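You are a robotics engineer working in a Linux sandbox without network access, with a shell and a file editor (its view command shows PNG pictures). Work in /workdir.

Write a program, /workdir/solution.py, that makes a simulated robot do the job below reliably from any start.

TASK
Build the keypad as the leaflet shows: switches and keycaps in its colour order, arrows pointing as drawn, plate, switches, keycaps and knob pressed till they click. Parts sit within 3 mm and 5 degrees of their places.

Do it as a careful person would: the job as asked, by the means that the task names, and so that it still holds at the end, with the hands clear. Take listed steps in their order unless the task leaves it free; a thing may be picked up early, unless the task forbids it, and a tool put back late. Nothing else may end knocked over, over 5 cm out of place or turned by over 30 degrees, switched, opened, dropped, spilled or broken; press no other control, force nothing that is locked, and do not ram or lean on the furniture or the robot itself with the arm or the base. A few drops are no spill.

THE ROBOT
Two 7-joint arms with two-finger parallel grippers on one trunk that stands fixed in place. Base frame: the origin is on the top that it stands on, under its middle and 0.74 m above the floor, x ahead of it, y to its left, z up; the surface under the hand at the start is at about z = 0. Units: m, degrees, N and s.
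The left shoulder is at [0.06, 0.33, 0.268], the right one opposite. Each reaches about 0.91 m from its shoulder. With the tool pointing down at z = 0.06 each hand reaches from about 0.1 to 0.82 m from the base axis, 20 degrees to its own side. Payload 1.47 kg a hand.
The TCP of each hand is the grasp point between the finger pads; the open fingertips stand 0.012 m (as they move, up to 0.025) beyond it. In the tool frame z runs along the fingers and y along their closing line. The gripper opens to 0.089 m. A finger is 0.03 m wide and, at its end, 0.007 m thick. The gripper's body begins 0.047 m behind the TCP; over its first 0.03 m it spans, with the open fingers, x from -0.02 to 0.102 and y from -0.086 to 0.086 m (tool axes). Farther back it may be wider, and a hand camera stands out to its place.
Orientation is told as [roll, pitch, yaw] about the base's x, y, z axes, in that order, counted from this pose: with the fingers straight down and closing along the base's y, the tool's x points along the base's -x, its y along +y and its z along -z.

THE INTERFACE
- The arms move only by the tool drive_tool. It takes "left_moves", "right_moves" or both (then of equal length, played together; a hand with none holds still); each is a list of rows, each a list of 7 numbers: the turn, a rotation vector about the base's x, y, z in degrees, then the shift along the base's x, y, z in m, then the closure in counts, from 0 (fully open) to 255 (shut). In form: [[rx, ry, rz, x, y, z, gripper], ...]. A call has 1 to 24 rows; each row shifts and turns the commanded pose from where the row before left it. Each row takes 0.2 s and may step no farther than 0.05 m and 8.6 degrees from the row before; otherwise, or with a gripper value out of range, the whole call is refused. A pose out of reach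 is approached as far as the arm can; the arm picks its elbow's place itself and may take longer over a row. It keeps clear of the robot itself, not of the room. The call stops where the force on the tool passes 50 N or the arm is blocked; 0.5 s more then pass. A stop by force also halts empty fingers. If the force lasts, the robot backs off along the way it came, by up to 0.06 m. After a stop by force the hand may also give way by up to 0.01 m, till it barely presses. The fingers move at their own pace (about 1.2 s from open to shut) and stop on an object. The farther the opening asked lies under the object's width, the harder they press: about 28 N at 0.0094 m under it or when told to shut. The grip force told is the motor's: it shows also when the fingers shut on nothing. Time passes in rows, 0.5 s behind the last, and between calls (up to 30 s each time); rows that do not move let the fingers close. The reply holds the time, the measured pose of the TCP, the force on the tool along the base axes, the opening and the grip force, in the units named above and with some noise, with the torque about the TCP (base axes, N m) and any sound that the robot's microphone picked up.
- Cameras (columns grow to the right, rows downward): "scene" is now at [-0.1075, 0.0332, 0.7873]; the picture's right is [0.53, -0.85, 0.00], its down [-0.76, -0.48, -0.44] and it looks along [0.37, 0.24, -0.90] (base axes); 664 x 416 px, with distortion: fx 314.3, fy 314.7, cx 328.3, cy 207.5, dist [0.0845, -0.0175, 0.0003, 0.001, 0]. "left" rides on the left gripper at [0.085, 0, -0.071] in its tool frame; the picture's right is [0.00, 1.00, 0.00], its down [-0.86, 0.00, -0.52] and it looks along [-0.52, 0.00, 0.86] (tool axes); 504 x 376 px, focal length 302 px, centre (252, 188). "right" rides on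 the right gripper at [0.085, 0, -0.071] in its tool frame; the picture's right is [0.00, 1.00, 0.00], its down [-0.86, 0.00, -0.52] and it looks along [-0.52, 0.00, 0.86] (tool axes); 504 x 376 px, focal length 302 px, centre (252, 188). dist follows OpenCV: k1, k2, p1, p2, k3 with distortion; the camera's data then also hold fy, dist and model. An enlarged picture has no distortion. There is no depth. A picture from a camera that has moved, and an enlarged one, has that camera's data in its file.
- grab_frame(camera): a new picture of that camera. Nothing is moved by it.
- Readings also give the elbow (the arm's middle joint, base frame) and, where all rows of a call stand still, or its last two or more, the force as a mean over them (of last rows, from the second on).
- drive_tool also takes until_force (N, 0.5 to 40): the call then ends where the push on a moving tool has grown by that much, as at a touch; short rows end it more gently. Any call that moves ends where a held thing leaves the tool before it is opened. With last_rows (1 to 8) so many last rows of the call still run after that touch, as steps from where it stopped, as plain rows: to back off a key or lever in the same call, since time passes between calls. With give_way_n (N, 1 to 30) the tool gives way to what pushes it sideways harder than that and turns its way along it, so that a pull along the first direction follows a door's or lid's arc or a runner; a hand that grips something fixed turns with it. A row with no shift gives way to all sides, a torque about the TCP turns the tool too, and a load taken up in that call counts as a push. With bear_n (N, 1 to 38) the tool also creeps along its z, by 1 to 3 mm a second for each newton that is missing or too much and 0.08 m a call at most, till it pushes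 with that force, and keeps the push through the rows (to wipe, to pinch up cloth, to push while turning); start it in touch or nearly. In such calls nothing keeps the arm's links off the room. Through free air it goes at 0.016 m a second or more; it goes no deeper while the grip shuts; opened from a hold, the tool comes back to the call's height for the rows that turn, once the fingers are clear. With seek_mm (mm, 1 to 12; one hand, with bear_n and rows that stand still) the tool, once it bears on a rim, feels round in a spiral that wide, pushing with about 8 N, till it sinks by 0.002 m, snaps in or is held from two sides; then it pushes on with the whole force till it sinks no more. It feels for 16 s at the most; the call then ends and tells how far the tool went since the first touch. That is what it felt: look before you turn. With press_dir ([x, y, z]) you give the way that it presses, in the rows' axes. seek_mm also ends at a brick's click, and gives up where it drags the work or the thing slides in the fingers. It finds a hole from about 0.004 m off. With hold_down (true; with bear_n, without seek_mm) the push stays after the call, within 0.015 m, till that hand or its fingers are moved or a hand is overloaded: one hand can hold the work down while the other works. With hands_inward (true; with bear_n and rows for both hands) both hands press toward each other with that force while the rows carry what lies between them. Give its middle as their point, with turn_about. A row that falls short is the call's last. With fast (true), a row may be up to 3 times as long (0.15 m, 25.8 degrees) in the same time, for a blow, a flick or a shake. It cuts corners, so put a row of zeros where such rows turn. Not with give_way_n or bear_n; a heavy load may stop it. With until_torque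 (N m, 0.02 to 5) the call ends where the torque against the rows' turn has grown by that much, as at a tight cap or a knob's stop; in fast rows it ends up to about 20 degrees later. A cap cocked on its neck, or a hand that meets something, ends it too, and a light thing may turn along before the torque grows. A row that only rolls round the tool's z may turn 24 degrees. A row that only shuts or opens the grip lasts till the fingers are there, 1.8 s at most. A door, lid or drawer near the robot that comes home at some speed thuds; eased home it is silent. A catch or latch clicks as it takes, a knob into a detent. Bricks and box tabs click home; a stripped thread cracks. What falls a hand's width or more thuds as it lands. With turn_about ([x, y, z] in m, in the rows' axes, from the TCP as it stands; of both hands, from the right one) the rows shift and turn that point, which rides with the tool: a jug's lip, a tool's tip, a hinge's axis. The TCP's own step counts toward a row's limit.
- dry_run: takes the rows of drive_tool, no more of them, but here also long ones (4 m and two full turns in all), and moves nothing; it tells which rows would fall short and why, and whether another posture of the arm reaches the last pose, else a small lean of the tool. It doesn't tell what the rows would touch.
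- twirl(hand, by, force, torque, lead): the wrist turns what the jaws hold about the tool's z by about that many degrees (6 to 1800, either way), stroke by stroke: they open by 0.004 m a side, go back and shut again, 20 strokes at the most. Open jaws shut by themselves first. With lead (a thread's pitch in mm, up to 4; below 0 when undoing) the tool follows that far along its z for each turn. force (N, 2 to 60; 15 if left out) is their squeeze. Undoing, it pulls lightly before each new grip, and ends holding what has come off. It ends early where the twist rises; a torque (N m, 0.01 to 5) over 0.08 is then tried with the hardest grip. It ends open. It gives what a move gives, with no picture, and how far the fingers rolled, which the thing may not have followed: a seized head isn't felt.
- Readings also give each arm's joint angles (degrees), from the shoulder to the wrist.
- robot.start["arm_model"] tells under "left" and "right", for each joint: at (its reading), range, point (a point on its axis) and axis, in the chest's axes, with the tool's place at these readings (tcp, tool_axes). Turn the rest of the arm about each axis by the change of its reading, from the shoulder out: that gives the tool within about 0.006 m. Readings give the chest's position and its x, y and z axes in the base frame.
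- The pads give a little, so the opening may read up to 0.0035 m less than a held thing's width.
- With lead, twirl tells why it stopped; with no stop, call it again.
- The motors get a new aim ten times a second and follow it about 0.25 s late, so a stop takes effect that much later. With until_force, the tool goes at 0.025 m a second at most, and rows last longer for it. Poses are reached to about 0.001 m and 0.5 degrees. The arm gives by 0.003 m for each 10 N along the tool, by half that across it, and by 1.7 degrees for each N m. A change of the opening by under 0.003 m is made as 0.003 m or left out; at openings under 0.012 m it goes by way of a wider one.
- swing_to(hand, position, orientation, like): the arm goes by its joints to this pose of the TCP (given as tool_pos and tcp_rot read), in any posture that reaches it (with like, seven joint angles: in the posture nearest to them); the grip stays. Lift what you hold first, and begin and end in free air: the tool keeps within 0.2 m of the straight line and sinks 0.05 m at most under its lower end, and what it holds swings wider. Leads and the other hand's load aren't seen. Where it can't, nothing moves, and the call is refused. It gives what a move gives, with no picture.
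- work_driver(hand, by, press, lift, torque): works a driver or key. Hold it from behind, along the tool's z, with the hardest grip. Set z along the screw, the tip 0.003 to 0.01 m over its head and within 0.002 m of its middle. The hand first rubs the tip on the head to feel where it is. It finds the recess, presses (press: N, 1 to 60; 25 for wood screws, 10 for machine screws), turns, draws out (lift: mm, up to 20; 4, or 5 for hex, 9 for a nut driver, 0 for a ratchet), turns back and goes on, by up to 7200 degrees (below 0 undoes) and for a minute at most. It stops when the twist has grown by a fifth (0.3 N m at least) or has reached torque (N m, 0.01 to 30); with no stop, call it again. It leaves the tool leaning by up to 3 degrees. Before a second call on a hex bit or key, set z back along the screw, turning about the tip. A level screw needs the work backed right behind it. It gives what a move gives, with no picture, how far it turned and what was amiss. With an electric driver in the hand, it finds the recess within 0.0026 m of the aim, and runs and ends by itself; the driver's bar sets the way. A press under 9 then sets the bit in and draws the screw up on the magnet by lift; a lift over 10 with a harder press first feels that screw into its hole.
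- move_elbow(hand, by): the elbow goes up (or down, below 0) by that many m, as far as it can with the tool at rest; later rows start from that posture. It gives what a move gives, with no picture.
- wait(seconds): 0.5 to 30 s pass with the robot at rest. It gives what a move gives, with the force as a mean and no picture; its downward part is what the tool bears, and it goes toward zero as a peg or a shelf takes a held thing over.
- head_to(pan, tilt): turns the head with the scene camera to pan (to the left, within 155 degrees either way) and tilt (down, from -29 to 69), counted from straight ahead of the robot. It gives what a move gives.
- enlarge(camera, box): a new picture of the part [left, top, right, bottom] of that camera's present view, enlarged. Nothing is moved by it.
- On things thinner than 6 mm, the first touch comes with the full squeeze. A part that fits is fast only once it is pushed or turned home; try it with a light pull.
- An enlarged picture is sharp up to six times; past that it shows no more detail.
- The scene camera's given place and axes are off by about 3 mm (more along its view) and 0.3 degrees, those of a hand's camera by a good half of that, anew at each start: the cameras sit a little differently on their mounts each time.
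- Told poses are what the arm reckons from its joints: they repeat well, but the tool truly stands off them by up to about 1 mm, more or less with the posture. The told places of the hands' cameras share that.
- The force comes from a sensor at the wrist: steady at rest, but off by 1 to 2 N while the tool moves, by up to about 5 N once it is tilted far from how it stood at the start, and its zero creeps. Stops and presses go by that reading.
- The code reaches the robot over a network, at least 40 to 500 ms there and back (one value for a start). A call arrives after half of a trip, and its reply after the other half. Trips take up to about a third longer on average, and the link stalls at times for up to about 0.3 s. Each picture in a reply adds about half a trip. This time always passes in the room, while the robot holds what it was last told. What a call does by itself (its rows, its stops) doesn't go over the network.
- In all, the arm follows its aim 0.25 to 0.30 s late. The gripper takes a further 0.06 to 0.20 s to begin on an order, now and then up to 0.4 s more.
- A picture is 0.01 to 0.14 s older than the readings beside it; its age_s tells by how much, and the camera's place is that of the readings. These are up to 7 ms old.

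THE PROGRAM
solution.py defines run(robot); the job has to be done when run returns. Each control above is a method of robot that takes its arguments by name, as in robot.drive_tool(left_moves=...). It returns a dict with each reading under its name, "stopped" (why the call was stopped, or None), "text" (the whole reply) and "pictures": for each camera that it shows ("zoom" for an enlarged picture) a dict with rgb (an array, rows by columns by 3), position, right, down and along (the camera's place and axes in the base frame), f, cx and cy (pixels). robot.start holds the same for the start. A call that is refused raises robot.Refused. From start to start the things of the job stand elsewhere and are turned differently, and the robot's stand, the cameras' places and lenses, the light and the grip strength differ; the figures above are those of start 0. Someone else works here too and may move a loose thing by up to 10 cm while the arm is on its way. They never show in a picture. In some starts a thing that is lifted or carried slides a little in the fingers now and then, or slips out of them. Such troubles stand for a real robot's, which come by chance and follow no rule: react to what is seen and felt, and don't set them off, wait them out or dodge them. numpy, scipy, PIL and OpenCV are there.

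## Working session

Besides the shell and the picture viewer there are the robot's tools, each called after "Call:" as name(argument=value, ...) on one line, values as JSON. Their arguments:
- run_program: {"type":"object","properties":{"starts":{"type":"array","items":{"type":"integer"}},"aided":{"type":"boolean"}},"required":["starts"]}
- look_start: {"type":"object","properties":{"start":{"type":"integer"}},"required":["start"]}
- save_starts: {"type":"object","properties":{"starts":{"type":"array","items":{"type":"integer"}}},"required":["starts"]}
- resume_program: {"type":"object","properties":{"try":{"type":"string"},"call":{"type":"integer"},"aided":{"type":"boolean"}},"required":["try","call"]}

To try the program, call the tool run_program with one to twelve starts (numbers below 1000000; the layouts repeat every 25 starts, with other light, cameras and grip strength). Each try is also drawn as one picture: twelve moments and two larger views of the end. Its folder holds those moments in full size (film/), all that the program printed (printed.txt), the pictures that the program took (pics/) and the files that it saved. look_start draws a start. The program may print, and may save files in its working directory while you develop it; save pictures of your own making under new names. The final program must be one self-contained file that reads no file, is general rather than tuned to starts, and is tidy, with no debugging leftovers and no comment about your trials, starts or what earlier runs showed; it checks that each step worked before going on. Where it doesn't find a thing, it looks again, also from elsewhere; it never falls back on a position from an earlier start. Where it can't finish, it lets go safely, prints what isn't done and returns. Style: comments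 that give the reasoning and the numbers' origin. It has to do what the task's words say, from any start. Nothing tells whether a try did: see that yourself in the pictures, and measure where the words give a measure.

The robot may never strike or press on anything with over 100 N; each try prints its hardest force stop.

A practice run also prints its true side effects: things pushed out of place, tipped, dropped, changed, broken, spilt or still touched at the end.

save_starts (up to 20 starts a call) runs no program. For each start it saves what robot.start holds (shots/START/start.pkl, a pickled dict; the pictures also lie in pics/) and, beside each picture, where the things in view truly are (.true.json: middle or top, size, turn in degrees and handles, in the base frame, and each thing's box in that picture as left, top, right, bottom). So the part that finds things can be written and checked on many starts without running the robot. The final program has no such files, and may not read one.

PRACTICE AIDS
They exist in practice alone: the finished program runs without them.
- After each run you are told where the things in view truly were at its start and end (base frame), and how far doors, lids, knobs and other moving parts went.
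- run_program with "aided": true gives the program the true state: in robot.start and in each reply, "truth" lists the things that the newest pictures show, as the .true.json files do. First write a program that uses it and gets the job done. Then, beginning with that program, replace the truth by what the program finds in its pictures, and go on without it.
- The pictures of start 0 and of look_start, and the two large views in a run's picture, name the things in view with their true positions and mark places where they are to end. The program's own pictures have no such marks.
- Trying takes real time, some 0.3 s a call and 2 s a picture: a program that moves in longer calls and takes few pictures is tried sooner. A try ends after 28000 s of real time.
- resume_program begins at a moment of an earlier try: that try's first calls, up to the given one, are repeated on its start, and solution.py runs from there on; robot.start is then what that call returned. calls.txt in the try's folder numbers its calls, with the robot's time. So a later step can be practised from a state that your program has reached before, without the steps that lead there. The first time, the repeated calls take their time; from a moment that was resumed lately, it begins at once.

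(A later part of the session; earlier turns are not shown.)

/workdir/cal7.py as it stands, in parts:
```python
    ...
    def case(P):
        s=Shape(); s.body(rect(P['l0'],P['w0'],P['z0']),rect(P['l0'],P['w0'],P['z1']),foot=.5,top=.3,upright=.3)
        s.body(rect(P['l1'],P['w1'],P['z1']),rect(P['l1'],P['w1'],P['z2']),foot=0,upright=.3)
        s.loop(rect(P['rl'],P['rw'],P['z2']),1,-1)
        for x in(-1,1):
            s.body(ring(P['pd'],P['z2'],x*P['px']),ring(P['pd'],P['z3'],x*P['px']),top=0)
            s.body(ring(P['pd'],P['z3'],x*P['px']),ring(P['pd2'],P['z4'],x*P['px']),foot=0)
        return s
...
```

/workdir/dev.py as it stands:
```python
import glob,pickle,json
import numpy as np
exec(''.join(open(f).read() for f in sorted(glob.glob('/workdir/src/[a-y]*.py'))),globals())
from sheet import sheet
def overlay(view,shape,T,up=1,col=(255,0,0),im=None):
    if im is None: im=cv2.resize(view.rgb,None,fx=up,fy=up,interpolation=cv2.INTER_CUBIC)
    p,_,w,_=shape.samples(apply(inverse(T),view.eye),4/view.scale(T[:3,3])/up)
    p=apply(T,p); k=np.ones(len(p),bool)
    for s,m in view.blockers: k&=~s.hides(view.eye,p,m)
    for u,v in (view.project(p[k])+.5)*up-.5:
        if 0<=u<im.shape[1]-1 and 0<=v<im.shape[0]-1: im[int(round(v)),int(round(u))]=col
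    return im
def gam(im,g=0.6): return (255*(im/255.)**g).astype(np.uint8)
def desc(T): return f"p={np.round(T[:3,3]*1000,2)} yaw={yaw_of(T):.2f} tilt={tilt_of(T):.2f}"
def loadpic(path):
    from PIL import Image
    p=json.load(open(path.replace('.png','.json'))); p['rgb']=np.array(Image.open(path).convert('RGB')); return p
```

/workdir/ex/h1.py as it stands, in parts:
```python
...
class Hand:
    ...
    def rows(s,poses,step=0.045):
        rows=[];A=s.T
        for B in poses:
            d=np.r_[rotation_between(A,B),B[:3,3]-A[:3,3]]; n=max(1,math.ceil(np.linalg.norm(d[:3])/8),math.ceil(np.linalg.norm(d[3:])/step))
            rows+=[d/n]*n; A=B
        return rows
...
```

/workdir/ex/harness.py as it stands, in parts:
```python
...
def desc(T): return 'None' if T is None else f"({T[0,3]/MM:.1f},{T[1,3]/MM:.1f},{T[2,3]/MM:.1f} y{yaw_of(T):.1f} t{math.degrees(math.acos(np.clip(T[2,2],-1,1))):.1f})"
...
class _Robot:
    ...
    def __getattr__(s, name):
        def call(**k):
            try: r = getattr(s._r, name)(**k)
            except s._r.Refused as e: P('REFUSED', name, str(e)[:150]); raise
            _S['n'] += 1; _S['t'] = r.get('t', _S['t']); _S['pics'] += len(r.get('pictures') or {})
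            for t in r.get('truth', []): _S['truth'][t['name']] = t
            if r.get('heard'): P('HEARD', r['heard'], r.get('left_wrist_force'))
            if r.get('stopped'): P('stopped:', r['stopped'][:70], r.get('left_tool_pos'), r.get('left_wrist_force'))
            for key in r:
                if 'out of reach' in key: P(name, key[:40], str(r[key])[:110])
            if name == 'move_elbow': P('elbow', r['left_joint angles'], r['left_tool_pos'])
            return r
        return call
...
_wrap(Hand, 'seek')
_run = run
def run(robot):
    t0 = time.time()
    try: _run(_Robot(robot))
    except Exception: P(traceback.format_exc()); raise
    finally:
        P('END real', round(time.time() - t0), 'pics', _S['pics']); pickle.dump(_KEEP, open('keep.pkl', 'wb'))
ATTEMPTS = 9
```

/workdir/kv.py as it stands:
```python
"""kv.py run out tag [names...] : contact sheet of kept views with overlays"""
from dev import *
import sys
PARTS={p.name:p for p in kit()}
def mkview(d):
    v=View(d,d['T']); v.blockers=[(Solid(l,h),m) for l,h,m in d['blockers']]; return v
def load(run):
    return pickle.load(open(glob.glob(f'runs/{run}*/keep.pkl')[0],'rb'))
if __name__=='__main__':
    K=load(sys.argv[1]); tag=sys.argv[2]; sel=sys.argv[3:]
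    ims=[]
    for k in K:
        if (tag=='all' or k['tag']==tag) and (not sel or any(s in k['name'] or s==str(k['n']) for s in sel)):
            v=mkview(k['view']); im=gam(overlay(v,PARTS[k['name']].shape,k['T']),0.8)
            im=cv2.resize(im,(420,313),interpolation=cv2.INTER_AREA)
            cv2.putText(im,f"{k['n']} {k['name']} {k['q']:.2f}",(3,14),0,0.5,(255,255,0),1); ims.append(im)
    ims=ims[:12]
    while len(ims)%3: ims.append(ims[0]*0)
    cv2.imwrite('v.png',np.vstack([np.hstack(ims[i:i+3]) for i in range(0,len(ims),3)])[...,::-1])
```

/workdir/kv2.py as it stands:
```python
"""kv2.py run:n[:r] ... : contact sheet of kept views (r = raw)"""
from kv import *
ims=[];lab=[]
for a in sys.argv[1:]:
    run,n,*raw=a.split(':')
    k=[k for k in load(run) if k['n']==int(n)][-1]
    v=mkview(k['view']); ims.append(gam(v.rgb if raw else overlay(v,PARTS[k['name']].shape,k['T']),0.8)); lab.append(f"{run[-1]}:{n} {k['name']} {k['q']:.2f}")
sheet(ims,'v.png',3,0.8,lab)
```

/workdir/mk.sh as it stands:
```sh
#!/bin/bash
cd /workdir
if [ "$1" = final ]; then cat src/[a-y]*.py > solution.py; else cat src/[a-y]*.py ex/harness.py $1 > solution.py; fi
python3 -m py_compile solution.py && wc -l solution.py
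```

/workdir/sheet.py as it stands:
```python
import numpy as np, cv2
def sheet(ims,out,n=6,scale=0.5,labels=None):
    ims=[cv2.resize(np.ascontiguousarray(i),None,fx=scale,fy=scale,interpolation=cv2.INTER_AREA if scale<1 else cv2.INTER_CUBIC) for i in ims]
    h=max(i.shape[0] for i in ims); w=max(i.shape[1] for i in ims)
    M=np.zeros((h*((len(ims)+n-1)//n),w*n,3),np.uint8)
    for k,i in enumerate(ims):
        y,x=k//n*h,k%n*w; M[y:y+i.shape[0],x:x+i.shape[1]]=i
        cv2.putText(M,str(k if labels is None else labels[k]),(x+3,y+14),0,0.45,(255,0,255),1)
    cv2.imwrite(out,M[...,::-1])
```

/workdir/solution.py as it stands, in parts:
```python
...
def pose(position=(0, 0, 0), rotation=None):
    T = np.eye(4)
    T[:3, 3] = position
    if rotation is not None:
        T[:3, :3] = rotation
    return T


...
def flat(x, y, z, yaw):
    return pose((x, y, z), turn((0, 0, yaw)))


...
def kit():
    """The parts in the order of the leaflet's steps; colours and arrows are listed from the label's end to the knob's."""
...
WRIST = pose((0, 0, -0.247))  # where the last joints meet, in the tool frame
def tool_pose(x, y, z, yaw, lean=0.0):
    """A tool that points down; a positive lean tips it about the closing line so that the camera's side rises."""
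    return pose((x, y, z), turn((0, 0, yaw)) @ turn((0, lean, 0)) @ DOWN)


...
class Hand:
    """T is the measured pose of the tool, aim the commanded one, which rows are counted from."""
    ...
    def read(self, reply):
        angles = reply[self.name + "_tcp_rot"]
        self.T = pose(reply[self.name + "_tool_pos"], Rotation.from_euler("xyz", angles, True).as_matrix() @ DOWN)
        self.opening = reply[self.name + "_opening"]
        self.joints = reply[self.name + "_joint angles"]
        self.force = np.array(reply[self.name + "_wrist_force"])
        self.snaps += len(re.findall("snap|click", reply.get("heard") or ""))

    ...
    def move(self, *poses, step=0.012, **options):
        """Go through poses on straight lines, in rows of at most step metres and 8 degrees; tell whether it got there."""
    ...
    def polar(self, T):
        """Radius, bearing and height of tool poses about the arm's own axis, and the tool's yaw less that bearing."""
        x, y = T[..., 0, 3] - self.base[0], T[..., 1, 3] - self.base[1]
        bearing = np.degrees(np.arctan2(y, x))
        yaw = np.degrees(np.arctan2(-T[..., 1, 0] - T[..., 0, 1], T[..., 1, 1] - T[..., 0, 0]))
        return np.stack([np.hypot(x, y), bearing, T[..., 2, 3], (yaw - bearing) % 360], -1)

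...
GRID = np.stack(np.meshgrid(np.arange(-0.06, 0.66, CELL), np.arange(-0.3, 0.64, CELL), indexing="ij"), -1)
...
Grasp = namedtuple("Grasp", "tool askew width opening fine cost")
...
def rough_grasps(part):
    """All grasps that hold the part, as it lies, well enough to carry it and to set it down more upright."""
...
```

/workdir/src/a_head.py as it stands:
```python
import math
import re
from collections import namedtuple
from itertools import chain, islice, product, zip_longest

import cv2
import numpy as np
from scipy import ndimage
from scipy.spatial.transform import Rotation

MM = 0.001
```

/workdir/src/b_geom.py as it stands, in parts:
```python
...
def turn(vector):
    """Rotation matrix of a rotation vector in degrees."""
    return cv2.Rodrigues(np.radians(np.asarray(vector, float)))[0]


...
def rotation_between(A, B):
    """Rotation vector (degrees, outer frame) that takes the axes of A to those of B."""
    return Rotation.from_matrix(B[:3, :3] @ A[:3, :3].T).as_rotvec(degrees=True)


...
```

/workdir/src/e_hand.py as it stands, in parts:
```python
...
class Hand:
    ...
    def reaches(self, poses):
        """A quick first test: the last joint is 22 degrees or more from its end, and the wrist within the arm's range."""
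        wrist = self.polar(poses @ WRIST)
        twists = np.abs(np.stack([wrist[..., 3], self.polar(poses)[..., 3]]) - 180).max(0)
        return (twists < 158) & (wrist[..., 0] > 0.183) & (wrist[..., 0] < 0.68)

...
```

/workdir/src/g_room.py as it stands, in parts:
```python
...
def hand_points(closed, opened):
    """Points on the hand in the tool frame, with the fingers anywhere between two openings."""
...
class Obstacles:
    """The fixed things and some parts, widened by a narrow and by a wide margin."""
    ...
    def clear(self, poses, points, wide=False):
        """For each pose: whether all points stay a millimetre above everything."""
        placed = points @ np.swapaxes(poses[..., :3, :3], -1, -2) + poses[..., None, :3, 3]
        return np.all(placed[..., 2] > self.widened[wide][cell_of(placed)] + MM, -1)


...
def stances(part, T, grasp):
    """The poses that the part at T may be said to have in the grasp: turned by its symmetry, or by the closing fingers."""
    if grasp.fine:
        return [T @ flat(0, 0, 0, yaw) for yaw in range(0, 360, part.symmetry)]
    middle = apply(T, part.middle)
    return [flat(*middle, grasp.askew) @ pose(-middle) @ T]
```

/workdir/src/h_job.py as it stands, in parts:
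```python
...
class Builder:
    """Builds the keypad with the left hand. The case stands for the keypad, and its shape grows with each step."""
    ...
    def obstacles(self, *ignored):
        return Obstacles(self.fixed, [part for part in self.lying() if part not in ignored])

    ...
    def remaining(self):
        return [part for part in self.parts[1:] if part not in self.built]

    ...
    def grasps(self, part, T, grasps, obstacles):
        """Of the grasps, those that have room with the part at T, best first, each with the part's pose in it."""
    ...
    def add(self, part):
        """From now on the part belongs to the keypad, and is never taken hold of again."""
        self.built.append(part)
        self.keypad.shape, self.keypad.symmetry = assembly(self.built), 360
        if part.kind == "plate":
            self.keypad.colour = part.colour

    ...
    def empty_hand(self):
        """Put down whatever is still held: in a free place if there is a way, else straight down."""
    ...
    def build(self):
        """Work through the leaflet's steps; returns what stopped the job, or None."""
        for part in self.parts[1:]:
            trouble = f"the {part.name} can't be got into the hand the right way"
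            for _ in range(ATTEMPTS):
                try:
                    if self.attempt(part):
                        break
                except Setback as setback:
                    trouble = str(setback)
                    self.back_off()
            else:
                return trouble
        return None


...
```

```bash
cd /workdir && cat > lg.sh <<'E'
#!/bin/bash
# compact view of a run's log: lg.sh folder [from call] [to call]
awk -v f=${2:-0} -v t=${3:-99999} '{n=substr($0,2,4)+0; if (n>=f && n<=t) print}' runs/$1*/log.txt | grep -v -e straighten -e "None \[" -e "by as muc" -e "-> True" -e "dry_run" -e "attempt" -e upright_elbow -e "see case.*q=0.9.*OK" | sed -e 's/  */ /g' -e 's/tool-nominal //' -e 's/^\[ *\([0-9]*\) *[0-9]*\]/\1/' -e 's/ OK (.*/ OK/' -e 's/part in seat frame/psf/' -e 's/ j \[.*//' -e 's/stopped: stopped in row [0-9]* (left hand)://' | cut -c1-150
E
cat > sb.sh <<'E'
#!/bin/bash
# setbacks and oddities of all starts of a run
for d in runs/$1_start*; do echo "== $d $(tail -1 $d/log.txt | sed 's/  */ /g')"; grep -e SETBACK -e "seek$" -e "seek " -e put_aside -e "shift " -e Traceback -e Error -e "HEARD [^s]" -e "stopped:" -e REFUSED $d/log.txt | grep -v -e "push on" -e "it sank" | sed -e 's/  */ /g' -e 's/^\[ *\([0-9]*\) *[0-9]*\]/\1/' -e 's/stopped: stopped in row [0-9]* (left hand)://' -e 's/SETBACK the/!/' | cut -c1-70 | tr '\n' ';'; echo; done
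E
chmod +x sb.sh; ./sb.sh 034; ./lg.sh 034_start0 270; echo; ./lg.sh 034_start3 200 | head -50
```

```text
== runs/034_start0 [ 368 422] END real 427 pics 69
65  the force on the tool changed by as much [0.3383, 0.1685, 0.0409] ;90  the force on the tool changed by as muc [0.3698, 0.168, 0.038] [0.;95  the force on the tool changed by as muc [0.3707, 0.1682, 0.0467] [;116 put_aside;121  the force on the tool changed by as much [0.3066, 0.2574, 0.0279];139  the force on the tool changed by as much [0.4105, 0.1679, 0.049] ;144  the force on the tool changed by as much [0.4104, 0.1685, 0.0568];171  the force on the tool changed by as much [0.3918, 0.1679, 0.0493];176  the force on the tool changed by as much [0.3913, 0.1672, 0.0567];198 put_aside;203  the force on the tool changed by as much [0.2965, 0.2301, 0.0275];221  the force on the tool changed by as much [0.3727, 0.1681, 0.0485];226  the force on the tool changed by as much [0.3719, 0.1674, 0.0568];256  the force on the tool changed by as much [0.3521, 0.1687, 0.0517];256 seek;262  the force on the tool changed by as much [0.3553, 0.1681, 0.0568];288 ! green keycap has slid in the fingers;290 put_aside;296 ! arm was stopped on its way;299 put_aside;305 ! arm was stopped on its way;308 put_aside;314 ! arm was stopped on its way;317 put_aside;323 ! arm was stopped on its way;326 put_aside;332 ! arm was stopped on its way;335 put_aside;339  the force on the tool passed its limit a [0.3933, 0.2391, 0.0423];339 ! arm was stopped on its way;341 put_aside;347 ! arm was stopped on its way;350 put_aside;356 ! arm was stopped on its way;359 put_aside;365 ! arm was stopped on its way;366  the force on the tool changed by as much [0.3867, 0.2382, 0.042] ;
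== runs/034_start1 [ 425 591] END real 612 pics 80
67  the force on the tool changed by as much [0.2984, 0.1749, 0.0435] ;89  the force on the tool changed by as muc [0.2705, 0.1575, 0.0424] [;89 seek;95  the force on the tool changed by as muc [0.2676, 0.1577, 0.0469] [;123  the force on the tool changed by as much [0.2329, 0.1366, 0.0508];123 seek;129  the force on the tool changed by as much [0.2345, 0.1389, 0.0568];159  the force on the tool changed by as much [0.2513, 0.1482, 0.0519];159 seek;165  the force on the tool changed by as much [0.2491, 0.1487, 0.0569];187 put_aside;192  the force on the tool changed by as much [0.1575, 0.101, 0.028] [;210  the force on the tool changed by as much [0.2661, 0.1576, 0.0516];210 seek;216  the force on the tool changed by as much [0.2653, 0.1589, 0.0568];243  the force on the tool changed by as much [0.2809, 0.1672, 0.0484];248  the force on the tool changed by as much [0.2815, 0.1672, 0.0568];275  the force on the tool changed by as much [0.2325, 0.1414, 0.0547];280  the force on the tool changed by as much [0.233, 0.1408, 0.0645] ;308  the force on the tool changed by as much [0.2487, 0.1498, 0.0552];313  the force on the tool changed by as much [0.2493, 0.1505, 0.0645];339  the force on the tool changed by as much [0.266, 0.1591, 0.055] [;344  the force on the tool changed by as much [0.2659, 0.159, 0.0644] ;372  the force on the tool changed by as much [0.2834, 0.168, 0.0554] ;377  the force on the tool changed by as much [0.2836, 0.1682, 0.0645];405  the force on the tool changed by as muc [0.3019, 0.177, 0.0512] [;410  the force on the tool changed by as much [0.3026, 0.1781, 0.0635];
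== runs/034_start2 [ 499 744] END real 765 pics 93
79  the force on the tool changed by as much [0.233, 0.1665, 0.0417] [;79 seek;106  the force on the tool changed by as muc [0.1991, 0.1618, 0.0417] ;106 seek;112  the force on the tool changed by as muc [0.1957, 0.1636, 0.0459] ;127 shift case;137 put_aside;142  the force on the tool changed by as much [0.2341, 0.1793, 0.0246];160  the force on the tool changed by as much [0.1916, 0.1644, 0.0508];160 seek;166  the force on the tool changed by as much [0.1896, 0.1652, 0.0565];194  the force on the tool changed by as much [0.205, 0.1704, 0.0503] ;194 seek;201  the force on the tool changed by as much [0.2052, 0.1692, 0.0564];229  the force on the tool changed by as much [0.2238, 0.1761, 0.0504];229 seek;235  the force on the tool changed by as much [0.225, 0.177, 0.0565] [;263  the force on the tool changed by as much [0.2411, 0.1818, 0.0483];268  the force on the tool changed by as much [0.2415, 0.1823, 0.0569];282 ! green keycap has moved;316  the force on the tool changed by as much [0.1917, 0.1669, 0.0546];321  the force on the tool changed by as much [0.191, 0.166, 0.064] [0;348  the force on the tool changed by as much [0.2102, 0.1715, 0.0547];353  the force on the tool changed by as much [0.2083, 0.1701, 0.0646];375 put_aside;380  the force on the tool changed by as much [0.3252, 0.1295, 0.0265];398  the force on the tool changed by as much [0.2283, 0.1778, 0.054] ;403  the force on the tool changed by as much [0.2276, 0.1777, 0.064] ;429  the force on the tool changed by as much [0.246, 0.1834, 0.0555] ;434  the force on the tool changed by as much [0.2462, 0.1833, 0.064] ;454 put_aside;459  the force on the tool changed by as much [0.3306, 0.2316, 0.0293];477  the force on the tool changed by as much [0.2672, 0.1902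, 0.0586];477 seek;483  the force on the tool changed by as much [0.2666, 0.1898, 0.0626];
== runs/034_start3 [ 312 304] END real 320 pics 64
69  the force on the tool changed by as much [0.2748, 0.1971, 0.0447] ;69 seek;93  the force on the tool changed by as muc [0.2676, 0.2265, 0.0427] [;93 seek;99  the force on the tool changed by as muc [0.2662, 0.2233, 0.0463] [;120 put_aside;125  the force on the tool changed by as much [0.1137, 0.0765, 0.0282];143  the force on the tool changed by as much [0.2562, 0.2631, 0.0512];143 seek;149  the force on the tool changed by as much [0.2551, 0.262, 0.0568] ;178  the force on the tool changed by as much [0.2588, 0.2446, 0.0478];183  the force on the tool changed by as much [0.259, 0.2445, 0.0566] ;200 shift brown switch;206 ! fingers can't get at the brown switch;213 shift brown switch;219 ! fingers can't get at the brown switch;226 shift brown switch;232 ! fingers can't get at the brown switch;239 shift brown switch;245 ! fingers can't get at the brown switch;252 shift brown switch;258 ! fingers can't get at the brown switch;265 shift brown switch;271 ! fingers can't get at the brown switch;278 shift brown switch;284 ! fingers can't get at the brown switch;291 shift brown switch;297 ! fingers can't get at the brown switch;304 shift brown switch;310 ! fingers can't get at the brown switch;
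274 seated True yellow switch (0.2,0.0,0.0 y-0.0 t0.0) q=0.84
274 take green keycap [3]
278 see green keycap (304.9,418.7,6.1 y-76.2 t0.3) q=0.80 OK
280 grasp G(fine=True askew=0 c=0.0 (6.5,0.0,26.3 y0.0 t180.0)) world (306.4,412.4,32.3 y0.0 t180.0)
282 gripped 17.9
283 insert
286 see case (371.0,168.5,0.1 y-179.9 t0.1) q=0.88 OK
287 psf (-0.0,-0.2,9.9 y-0.1 t0.1) [-0.6 0.1 -0.2]
288 in hand green keycap q=0.77 deg [-6. 0.7 -0. ] mm [ 2.02 -0.27 0.03] freez=-1.66 op=17.5
288 SETBACK the green keycap has slid in the fingers
290 gripped 17.5
290 put_aside
291 in hand green keycap q=0.75 deg [-6.2 0.8 -0. ] mm [ 2.02 -0.3 0.03] freez=-1.78 op=17.5
296 SETBACK the arm was stopped on its way
299 gripped 17.9
299 put_aside
300 in hand green keycap q=0.75 deg [-0.3 0.3 -0. ] mm [ 1.34 -0.03 0. ] freez=-1.05 op=17.9
305 SETBACK the arm was stopped on its way
308 gripped 17.9
308 put_aside
309 in hand green keycap q=0.75 deg [ 0.4 0.5 -0. ] mm [1.32 0.02 0. ] freez=-1.00 op=17.9
314 SETBACK the arm was stopped on its way
317 gripped 17.9
317 put_aside
318 in hand green keycap q=0.75 deg [ 0.3 0.5 -0. ] mm [1.26 0.03 0. ] freez=-0.92 op=17.9
323 SETBACK the arm was stopped on its way
326 gripped 17.9
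326 put_aside
327 in hand green keycap q=0.74 deg [ 0.3 0.4 -0. ] mm [1.24 0.02 0. ] freez=-0.87 op=17.9
332 SETBACK the arm was stopped on its way
335 gripped 17.9
335 put_aside
336 in hand green keycap q=0.74 deg [0.3 0.1 0. ] mm [1.21 0.02 0. ] freez=-0.78 op=17.9
339  the force on the tool passed its limit a [0.3933, 0.2391, 0.0423] [-0.8, -0.3, 1.1]
339 SETBACK the arm was stopped on its way
341 gripped 17.9
341 put_aside
342 in hand green keycap q=0.75 deg [0.6 0.3 0. ] mm [1.18 0.04 0. ] freez=-0.79 op=17.9
347 SETBACK the arm was stopped on its way
350 gripped 17.9
350 put_aside
351 in hand green keycap q=0.74 deg [0.6 0.3 0. ] mm [1.14 0.02 0. ] freez=-0.73 op=17.9
356 SETBACK the arm was stopped on its way
359 gripped 17.9
359 put_aside
360 in hand green keycap q=0.74 deg [0.6 0.4 0. ] mm [1.11 0.04 0. ] freez=-0.68 op=17.9
365 SETBACK the arm was stopped on its way
368 END real 427 pics 69

200 see brown switch (72.5,247.7,0.9 y37.8 t0.2) q=0.92 OK
200 grasp None world
200 -> False 
200 shift brown switch
200 take brown switch
206 see brown switch (73.0,247.6,0.8 y37.7 t0.1) q=0.90 OK
206 grasp None world
206 -> False 
206 SETBACK the fingers can't get at the brown switch
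207 take brown switch [4]
213 see brown switch (72.8,247.7,0.9 y37.7 t0.1) q=0.90 OK
213 grasp None world
213 -> False 
213 shift brown switch
213 take brown switch
219 see brown switch (72.7,247.7,0.9 y37.7 t0.1) q=0.89 OK
219 grasp None world
219 -> False 
219 SETBACK the fingers can't get at the brown switch
220 take brown switch [4]
226 see brown switch (72.6,247.4,0.8 y37.7 t0.2) q=0.90 OK
226 grasp None world
226 -> False 
226 shift brown switch
226 take brown switch
232 see brown switch (72.6,247.8,0.9 y37.7 t0.2) q=0.90 OK
232 grasp None world
232 -> False 
232 SETBACK the fingers can't get at the brown switch
233 take brown switch [4]
239 see brown switch (72.5,247.6,0.9 y37.7 t0.2) q=0.89 OK
239 grasp None world
239 -> False 
239 shift brown switch
239 take brown switch
245 see brown switch (72.4,247.6,0.8 y37.7 t0.2) q=0.89 OK
245 grasp None world
245 -> False 
245 SETBACK the fingers can't get at the brown switch
246 take brown switch [4]
252 see brown switch (72.4,247.5,0.9 y37.7 t0.2) q=0.92 OK
252 grasp None world
252 -> False 
252 shift brown switch
252 take brown switch
258 see brown switch (72.5,247.6,0.9 y37.7 t0.1) q=0.89 OK
258 grasp None world
258 -> False 
258 SETBACK the fingers can't get at the brown switch
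259 take brown switch [4]
```

```bash
cd /workdir && sed -i 's/-e "push on" -e "it sank"/-e "push on" -e "it sank" -e "changed by as"/' sb.sh && awk '{n=substr($0,2,4)+0; if (n>=190 && n<=207) print}' runs/034_start3/log.txt | cut -c1-200; sed -n 194,208p runs/034_start3/calls.txt | cut -c1-150; grep -n "see " runs/034_start3/log.txt | head -14 | cut -c1-140
```

```text
[ 193    260]   see case (263.5,224.2,-0.2 y-76.5 t0.0) q=0.95 OK (263.5,224.1,0.0 y-76.5 t0.0)
[ 194    260]   seated True blue switch (-0.0,-0.1,0.0 y-0.0 t0.0) q=0.87
[ 194    260]   -> True 
[ 194    260] attempt brown switch
[ 194    260]   straighten_arm
[ 194    260]     -> None [33.2, -45.3, -13.4, 176.0, -12.6, 49.1, -44.7]
[ 194    260]   take brown switch [4]
[ 200    264]     see brown switch (72.5,247.7,0.9 y37.8 t0.2) q=0.92 OK (73.1,248.7,0.0 y37.8 t0.0)
[ 200    264]     grasp None world  j [87.6, -47.8, 22.3, 176.4, 10.3, 69.1, -24.9]
[ 200    264]     -> False 
[ 200    264]   shift brown switch
[ 200    264]     take brown switch
[ 206    266]       see brown switch (73.0,247.6,0.8 y37.7 t0.1) q=0.90 OK (73.6,248.5,0.0 y37.7 t0.0)
[ 206    266]       grasp None world  j [88.0, -48.0, 22.3, 176.4, 10.4, 69.1, -25.1]
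[ 206    266]       -> False 
[ 206    266]     SETBACK the fingers can't get at the brown switch
[ 207    268] attempt brown switch
[ 207    268]   straighten_arm
[ 207    268]     -> None [87.7, -48.9, 21.9, 174.6, 9.9, 71.8, -25.2]
[ 207    268]   take brown switch [4]
194 261.2 s enlarge
195 261.6 s dry_run
196 261.7 s dry_run
197 261.8 s dry_run
198 261.9 s dry_run
199 264.5 s drive_tool
200 264.6 s enlarge
201 265.1 s dry_run
202 265.1 s dry_run
203 265.3 s dry_run
204 265.4 s dry_run
205 266.2 s drive_tool
206 266.3 s enlarge
207 267.5 s drive_tool
208 267.7 s dry_run
5:[  21     24]     see plate (269.3,40.1,14.1 y-90.1 t0.6) q=0.99 OK (269.3,40.1,14.1 y-90.1 t0.0)
6:[  24     31]     see case (267.3,229.2,-0.7 y102.9 t0.9) q=0.92 OK (267.5,229.4,0.0 y102.9 t0.0)
7:[  25     31]     see board (379.3,141.6,3.2 y23.4 t5.7) q=0.85 OK (379.2,141.8,3.6 y23.4 t5.7)
8:[  26     31]     see red switch (168.7,212.9,1.7 y14.0 t0.4) q=0.88 OK (168.0,212.6,0.0 y14.0 t0.0)
9:[  27     31]     see brown switch (75.0,248.3,2.2 y37.7 t0.5) q=0.89 OK (73.6,248.2,0.0 y37.7 t0.0)
10:[  28     31]     see yellow switch (145.2,257.7,14.8 y-61.9 t137.0) q=0.33 NO 
11:[  29     31]     see orange keycap (400.2,281.4,0.6 y87.6 t0.3) q=0.91 OK (400.3,281.4,0.0 y87.6 t0.0)
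12:[  30     31]     see knob (150.9,258.4,-0.7 y5.6 t0.2) q=0.89 OK (151.2,258.4,-0.0 y5.6 t0.0)
13:[  34     44]     see blue switch (373.0,362.0,8.0 y-4.1 t1.0) q=0.79 OK (373.3,361.8,6.0 y-4.1 t0.0)
14:[  35     44]     see green keycap (390.2,397.6,3.7 y15.1 t21.2) q=0.84 OK (390.3,397.6,3.3 y15.1 t21.2)
15:[  36     44]     see purple keycap (289.0,515.0,-0.2 y5.2 t0.2) q=0.95 OK (289.1,514.9,0.0 y5.2 t0.0)
16:[  37     44]     see teal keycap (91.9,412.9,0.8 y18.5 t0.4) q=0.90 OK (91.5,413.0,0.0 y18.5 t0.0)
17:[  41     55]     see yellow switch (119.5,185.3,1.8 y50.7 t0.2) q=0.96 OK (118.7,184.8,0.0 y50.7 t0.0)
19:[  45     59]     see case (266.6,228.9,0.2 y102.8 t0.0) q=0.86 OK (266.5,228.9,0.0 y102.8 t0.0)
```

View /workdir/runs/034_start3/film.png

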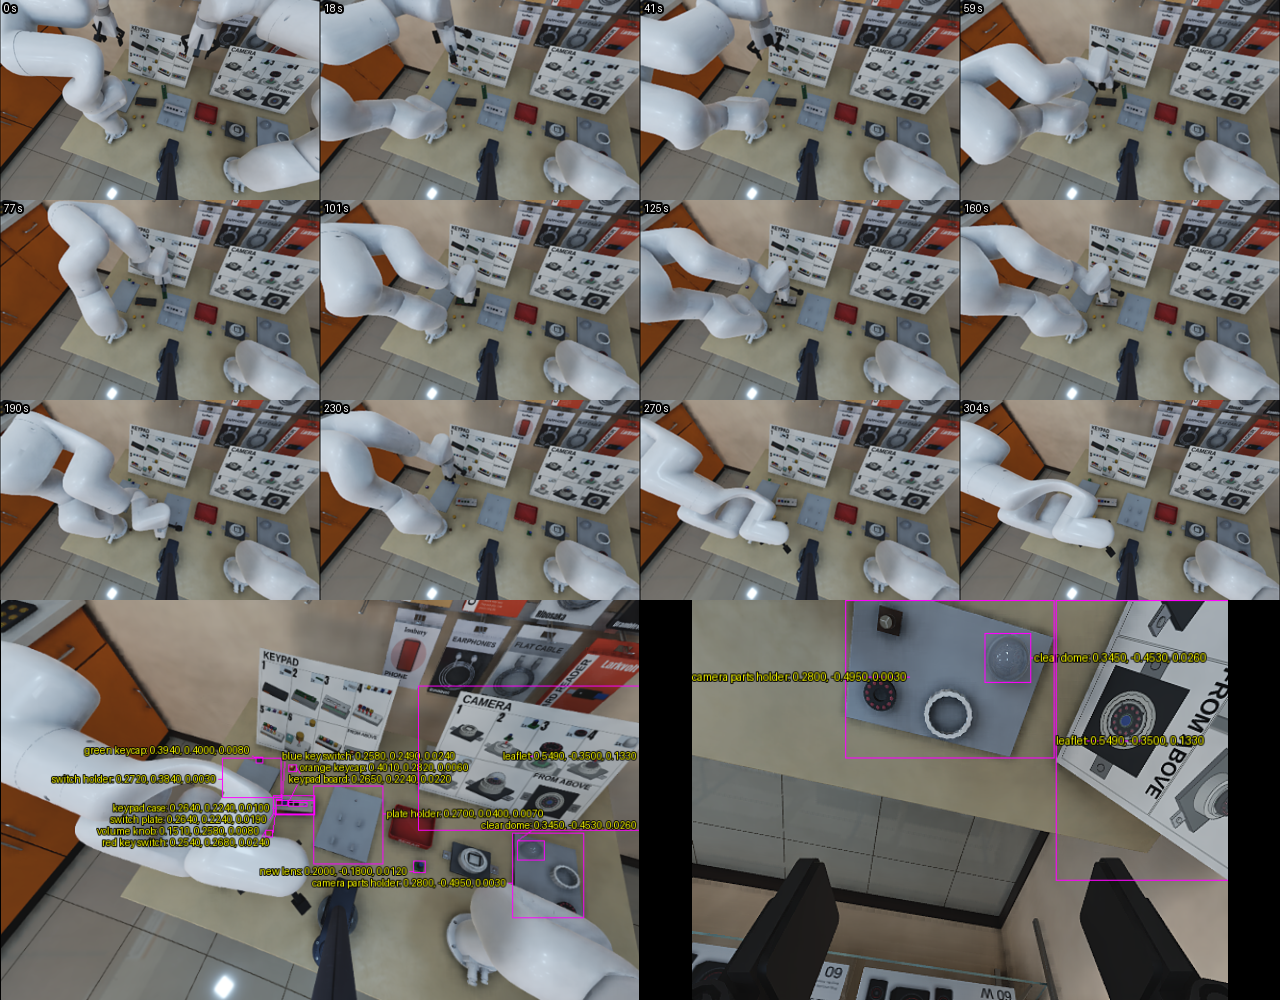

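```bash
cd /workdir && python3 - <<'E'
p='ex/harness.py'; s=open(p).read()
s=s.replace("""                if 'out of reach' in key: P(name, key[:40], str(r[key])[:110])
""","""                if 'out of reach' in key: P(name, key[:40], str(r[key])[:110])
                if 'would fall short' in key: P('DRY', len(k.get('left_moves', [])), key[:60], str(r[key])[:200])
""")
s=s.replace("_run = run\n","""import zlib, base64
_STATES = {}
def _snap(b):
    h = b.hand; idx = b.parts.index
    return zlib.compress(pickle.dumps(dict(T=[p.T for p in b.parts], built=[idx(p) for p in b.built], oriented=b.oriented, hold=b.hold,
        held=b.held and (idx(b.held[0]), tuple(b.held[1]), b.held[2]), holders=b.holders, fixed=b.fixed, gains=b.gains,
        hand={k: v for k, v in h.__dict__.items() if k != 'robot'})))
def _restore(robot, blob):
    d = pickle.loads(zlib.decompress(blob)); init = Hand.__init__
    def fake(s, r, name): s.__dict__.update(d['hand']); s.robot = r
    Hand.__init__ = fake; b = Builder(robot); Hand.__init__ = init
    for p, T in zip(b.parts, d['T']): p.T = T
    for i in d['built']: b.add(b.parts[i])
    for k in 'oriented hold holders fixed gains'.split(): setattr(b, k, d[k])
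    if d['held']: b.held = (b.parts[d['held'][0]], Grasp(*d['held'][1]), d['held'][2])
    return b
_at = Builder.attempt
def _at2(self, part):
    _STATES[_S['n']] = _snap(self); return _at(self, part)
Builder.attempt = _at2
_run = run
""")
s=s.replace("pickle.dump(_KEEP, open('keep.pkl', 'wb'))","pickle.dump(_KEEP, open('keep.pkl', 'wb')); pickle.dump(_STATES, open('states.pkl', 'wb'))")
open(p,'w').write(s)
p='src/h_job.py'; s=open(p).read()
s=s.replace("""        for part in self.parts[1:]:
            trouble =""","""        for part in self.remaining():
            trouble =""")
open(p,'w').write(s)
E
cat > rs.py <<'E'
"""rs.py RUN CALL [nparts] [extra.py]: solution.py that resumes from the attempt that began after that call"""
import sys,pickle,glob,base64,os
d=glob.glob(f'runs/{sys.argv[1]}*')[0]; S=pickle.load(open(d+'/states.pkl','rb'))
if len(sys.argv)<3: print(sorted(S)); sys.exit()
n=int(sys.argv[2]); k=int(sys.argv[3]) if len(sys.argv)>3 else 99
open('ex/resume.py','w').write(f'''
def _run(robot):
    _S['n'] = {n}
    b = _restore(robot, base64.b64decode({base64.b64encode(S[n])!r}))
    todo = b.remaining()[:{k}]; rem = b.remaining; first = [1]
    b.remaining = lambda: (todo if first and first.pop() else rem())
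    print(b.build()); b.empty_hand(); b.hand.move(b.hand.aim @ pose((0, 0, -0.08)))
''' + (open(sys.argv[4]).read() if len(sys.argv)>4 else ''))
os.system('./mk.sh ex/resume.py'); print(os.path.basename(d), n)
E
cat > t12.py <<'E'
from dev import *
import types
class H(Hand):
    def __init__(s): s.base=np.array([0.06,0.33]); s.aim=tool_pose(0.26,0.24,0.1,90); s.opening=0.06
b=Builder.__new__(Builder); b.hand=H(); b.parts=kit(); b.keypad=b.parts[0]; b.built=[]; b.held=None
P={p.name:p for p in b.parts}
P['brown switch'].T=flat(.073,.248,0,37.8);P['yellow switch'].T=flat(.119,.184,0,50.7);P['knob'].T=flat(.151,.258,0,5)
b.fixed=np.zeros(GRID.shape[:2],np.float32)
for centre, radius, top in ((b.hand.base, 0.064, 0.02), (b.hand.base, 0.048, 0.2), ((0, 0), 0.055, 0.2)):
    b.fixed[np.linalg.norm(GRID - centre, axis=-1) < radius] = top
p=P['brown switch']
for g,T in b.grasps(p,p.T,rough_grasps(p),b.obstacles(p)):
    G=T@g.tool; print(g.askew,round(g.cost,1),desc(G),np.round(G[:3,2],2),np.round(G[:3,0],2),np.round(b.hand.polar(G@WRIST),3))
E
python3 t12.py
```

```text
(no output)
```

```bash
cd /workdir
cat >> t12.py <<'E'
ob=b.obstacles(p); ob0=Obstacles(b.fixed,[]); rows={}
for g in rough_grasps(p):
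    T=stances(p,p.T,g)[0]; G=T@g.tool; pts=hand_points(g.width,g.opening)
    key=(g.askew,tuple(np.round(G[:3,2],2)),tuple(np.round(G[:2,0],2)))
    w=b.hand.polar(G@WRIST)
    if w[0]>0.17:
        r=rows.setdefault(key,[np.round(w[[0,3]],3),0,0,0,0]); r[1]+=int(b.hand.reaches(G)); r[2]+=int(ob0.clear(G,pts[:48])); r[3]+=int(ob0.clear(G,pts)); r[4]+=int(ob.clear(G,pts))
for k,r in rows.items(): print(k[0],np.array(k[1]),np.array(k[2]),r)
E
python3 t12.py
```

```text
28 [ 0.13  0.3  -0.95] [-0.39 -0.86] [array([  0.174, 164.89 ]), 0, 0, 0, 0]
0 [ 0.36  0.28 -0.89] [-0.7  -0.55] [array([  0.179, 156.005]), 8, 0, 0, 0]
15 [ 0.27  0.36 -0.89] [-0.54 -0.71] [array([  0.191, 161.673]), 22, 0, 0, 0]
28 [ 0.19  0.41 -0.89] [-0.37 -0.81] [array([  0.198, 166.739]), 29, 0, 0, 0]
-15 [ 0.42  0.18 -0.89] [-0.82 -0.35] [array([  0.173, 152.221]), 0, 0, 0, 0]
-28 [-0.58 -0.1  -0.81] [-0.8  -0.14] [array([ 0.18 , 27.482]), 9, 0, 0, 0]
-15 [-0.54 -0.23 -0.81] [-0.75 -0.31] [array([ 0.17 , 28.283]), 0, 0, 0, 0]
-15 [-0.65 -0.27 -0.71] [-0.65 -0.27] [array([ 0.191, 24.915]), 27, 0, 0, 0]
-28 [-0.7  -0.12 -0.71] [-0.7  -0.12] [array([ 0.209, 23.358]), 34, 0, 0, 0]
0 [-0.56 -0.43 -0.71] [-0.56 -0.43] [array([ 0.174, 24.777]), 0, 0, 0, 0]
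-15 [-0.13  0.3  -0.95] [ 0.37 -0.87] [array([1.70000e-01, 1.86673e+02]), 0, 1, 1, 1]
-28 [-0.06  0.32 -0.95] [ 0.16 -0.93] [array([1.72000e-01, 1.80383e+02]), 0, 1, 1, 1]
0 [-0.2   0.26 -0.95] [ 0.58 -0.75] [array([1.72000e-01, 1.93467e+02]), 0, 0, 0, 0]
0 [-0.28  0.36 -0.89] [ 0.55 -0.7 ] [array([  0.2  , 191.517]), 29, 0, 0, 0]
-15 [-0.18  0.42 -0.89] [ 0.35 -0.82] [array([  0.205, 185.539]), 29, 0, 0, 0]
15 [-0.36  0.27 -0.89] [ 0.71 -0.54] [array([1.92000e-01, 1.97394e+02]), 24, 0, 0, 0]
-28 [-0.08  0.45 -0.89] [ 0.15 -0.88] [array([  0.206, 180.318]), 29, 0, 0, 0]
28 [-0.41  0.19 -0.89] [ 0.81 -0.37] [array([1.83000e-01, 2.02351e+02]), 12, 0, 0, 0]
28 [ 0.64 -0.29 -0.71] [ 0.64 -0.29] [array([1.70000e-01, 3.35954e+02]), 0, 0, 0, 0]
28 [ 0.13  0.3  -0.95] [0.39 0.86] [array([1.7400e-01, 3.4489e+02]), 0, 0, 0, 0]
0 [ 0.36  0.28 -0.89] [0.7  0.55] [array([1.79000e-01, 3.36005e+02]), 8, 0, 0, 0]
15 [ 0.27  0.36 -0.89] [0.54 0.71] [array([1.91000e-01, 3.41673e+02]), 0, 0, 0, 0]
28 [ 0.19  0.41 -0.89] [0.37 0.81] [array([1.98000e-01, 3.46739e+02]), 0, 0, 0, 0]
-15 [ 0.42  0.18 -0.89] [0.82 0.35] [array([1.73000e-01, 3.32221e+02]), 0, 0, 0, 0]
0 [ 0.46  0.36 -0.81] [0.64 0.5 ] [array([2.14000e-01, 3.40076e+02]), 0, 0, 0, 0]
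-15 [ 0.54  0.23 -0.81] [0.75 0.31] [array([1.98000e-01, 3.35934e+02]), 33, 0, 0, 0]
15 [ 0.36  0.47 -0.81] [0.49 0.64] [array([2.26000e-01, 3.44642e+02]), 0, 0, 0, 0]
-28 [ 0.58  0.1  -0.81] [0.8  0.14] [array([1.82000e-01, 3.32852e+02]), 12, 0, 0, 0]
28 [ 0.24  0.54 -0.81] [0.33 0.74] [array([2.35000e-01, 3.48827e+02]), 0, 0, 0, 0]
0 [ 0.56  0.43 -0.71] [0.56 0.43] [array([2.44000e-01, 3.42683e+02]), 0, 0, 0, 0]
-15 [ 0.65  0.27 -0.71] [0.65 0.27] [array([2.28000e-01, 3.39281e+02]), 1, 0, 0, 0]
15 [ 0.43  0.56 -0.71] [0.43 0.56] [array([2.58000e-01, 3.46562e+02]), 0, 0, 0, 0]
-28 [ 0.7   0.12 -0.71] [0.7  0.12] [array([2.11000e-01, 3.36889e+02]), 34, 0, 0, 0]
28 [ 0.29  0.64 -0.71] [0.29 0.64] [array([2.67000e-01, 3.50185e+02]), 0, 0, 0, 0]
-15 [-0.13  0.3  -0.95] [-0.37  0.87] [array([0.17 , 6.673]), 0, 1, 0, 0]
-28 [-0.06  0.32 -0.95] [-0.16  0.93] [array([0.172, 0.383]), 0, 1, 0, 0]
0 [-0.2   0.26 -0.95] [-0.58  0.75] [array([ 0.172, 13.467]), 0, 0, 0, 0]
0 [-0.28  0.36 -0.89] [-0.55  0.7 ] [array([ 0.2  , 11.517]), 0, 0, 0, 0]
-15 [-0.18  0.42 -0.89] [-0.35  0.82] [array([0.205, 5.539]), 0, 0, 0, 0]
15 [-0.36  0.27 -0.89] [-0.71  0.54] [array([ 0.192, 17.394]), 0, 0, 0, 0]
-28 [-0.08  0.45 -0.89] [-0.15  0.88] [array([0.206, 0.318]), 0, 0, 0, 0]
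28 [-0.41  0.19 -0.89] [-0.81  0.37] [array([ 0.183, 22.351]), 2, 0, 0, 0]
0 [-0.36  0.46 -0.81] [-0.5   0.64] [array([0.237, 9.717]), 0, 0, 0, 0]
-15 [-0.23  0.54 -0.81] [-0.31  0.75] [array([0.242, 4.688]), 0, 0, 0, 0]
15 [-0.47  0.36 -0.81] [-0.64  0.49] [array([ 0.228, 14.594]), 0, 0, 0, 0]
-28 [-0.1   0.58 -0.81] [-0.14  0.8 ] [array([0.244, 0.27 ]), 0, 2, 0, 0]
28 [-0.54  0.24 -0.81] [-0.74  0.33] [array([ 0.218, 18.616]), 0, 0, 0, 0]
0 [-0.43  0.56 -0.71] [-0.43  0.56] [array([0.269, 8.545]), 0, 1, 0, 0]
-15 [-0.27  0.65 -0.71] [-0.27  0.65] [array([0.275, 4.131]), 0, 3, 1, 1]
15 [-0.56  0.43 -0.71] [-0.56  0.43] [array([ 0.26, 12.78]), 0, 0, 0, 0]
-28 [-0.12  0.7  -0.71] [-0.12  0.7 ] [array([0.276, 0.238]), 0, 4, 1, 1]
28 [-0.64  0.29 -0.71] [-0.64  0.29] [array([ 0.249, 16.216]), 0, 0, 0, 0]
```

```bash
cd /workdir && cat ex/x0.py | head -40; python3 kv2.py 034_start3:200:r 034_start3:27:r; ls runs/034_start3/pics | head -70 | tr '\n' ' '
```

```text
def show(r,*k): print(r['t'],r['left_tool_pos'],r['left_tcp_rot'],r['left_wrist_force'],r['left_opening'],r.get('heard'),r['stopped'],[(q,str(v)[:200]) for q,v in r.items() if not any(w in q for w in ('right','chest','head','joint','elbow','pictures','text','arm_model','_pos','_rot','force','moment','opening','stopped','heard')) and q!='t'])
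000_left.json 000_left.png 000_right.json 000_right.png 000_scene.json 000_scene.png 010_zoom.json 010_zoom.png 011_left.json 011_left.png 017_zoom.json 017_zoom.png 018_left.json 018_left.png 023_zoom.json 023_zoom.png 024_left.json 024_left.png 025_zoom.json 025_zoom.png 029_zoom.json 029_zoom.png 030_zoom.json 030_zoom.png 031_zoom.json 031_zoom.png 032_zoom.json 032_zoom.png 033_zoom.json 033_zoom.png 034_zoom.json 034_zoom.png 035_zoom.json 035_zoom.png 040_zoom.json 040_zoom.png 041_zoom.json 041_zoom.png 042_zoom.json 042_zoom.png 043_zoom.json 043_zoom.png 049_zoom.json 049_zoom.png 054_zoom.json 054_zoom.png 055_zoom.json 055_zoom.png 061_zoom.json 061_zoom.png 062_zoom.json 062_zoom.png 066_zoom.json 066_zoom.png 078_zoom.json 078_zoom.png 080_zoom.json 080_zoom.png 090_zoom.json 090_zoom.png 091_zoom.json 091_zoom.png 097_zoom.json 097_zoom.png 106_zoom.json 106_zoom.png 109_zoom.json 109_zoom.png 131_zoom.json 131_zoom.png 
```

```bash
cd /workdir && cp ex/x0.py solution.py && cat src/a_head.py src/b_geom.py >> solution.py && cat >> solution.py <<'E'
DOWN = np.diag([-1.0, 1.0, -1.0])
def tool_pose(x, y, z, yaw, lean=0.0): return pose((x, y, z), turn((0, 0, yaw)) @ turn((0, lean, 0)) @ DOWN)
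def row_between(A, B): return np.r_[rotation_between(A, B), B[:3, 3] - A[:3, 3]]
def run(robot):
    s=robot.start
    T=pose(s['left_tool_pos'],Rotation.from_euler('xyz',s['left_tcp_rot'],True).as_matrix()@DOWN)
    r=robot.grab_frame(camera='left'); cv2.imwrite('base.png',r['pictures']['left']['rgb'][...,::-1])
    f=open('log.txt','w')
    for lean in (19,23,27,31):
      for zlow in (1.5,5):
        out=[]
        for rt in (95,90,86,83,80,77,74,70,66):
            G=flat(.06,.33,0,-81)@tool_pose(rt*MM,0,(zlow+15*math.sin(math.radians(lean)))*MM,180,-lean)@pose((0,0,-0.0235))
            H=G@pose((0,0,-0.045))
            rows=[[*map(float,row_between(A,B)),190] for A,B in ((T,H),(H,G))]
            r=robot.dry_run(left_moves=rows)
            k=[k for k in r if 'fall short' in k]
            out.append(f'{rt}:'+('ok' if not k else 'X'))
            if k: print(lean,zlow,rt,r[k[0]][:200],file=f)
        print(lean,zlow,np.round(G[:3,2],2),out)
E
```

```text
(no output)
```

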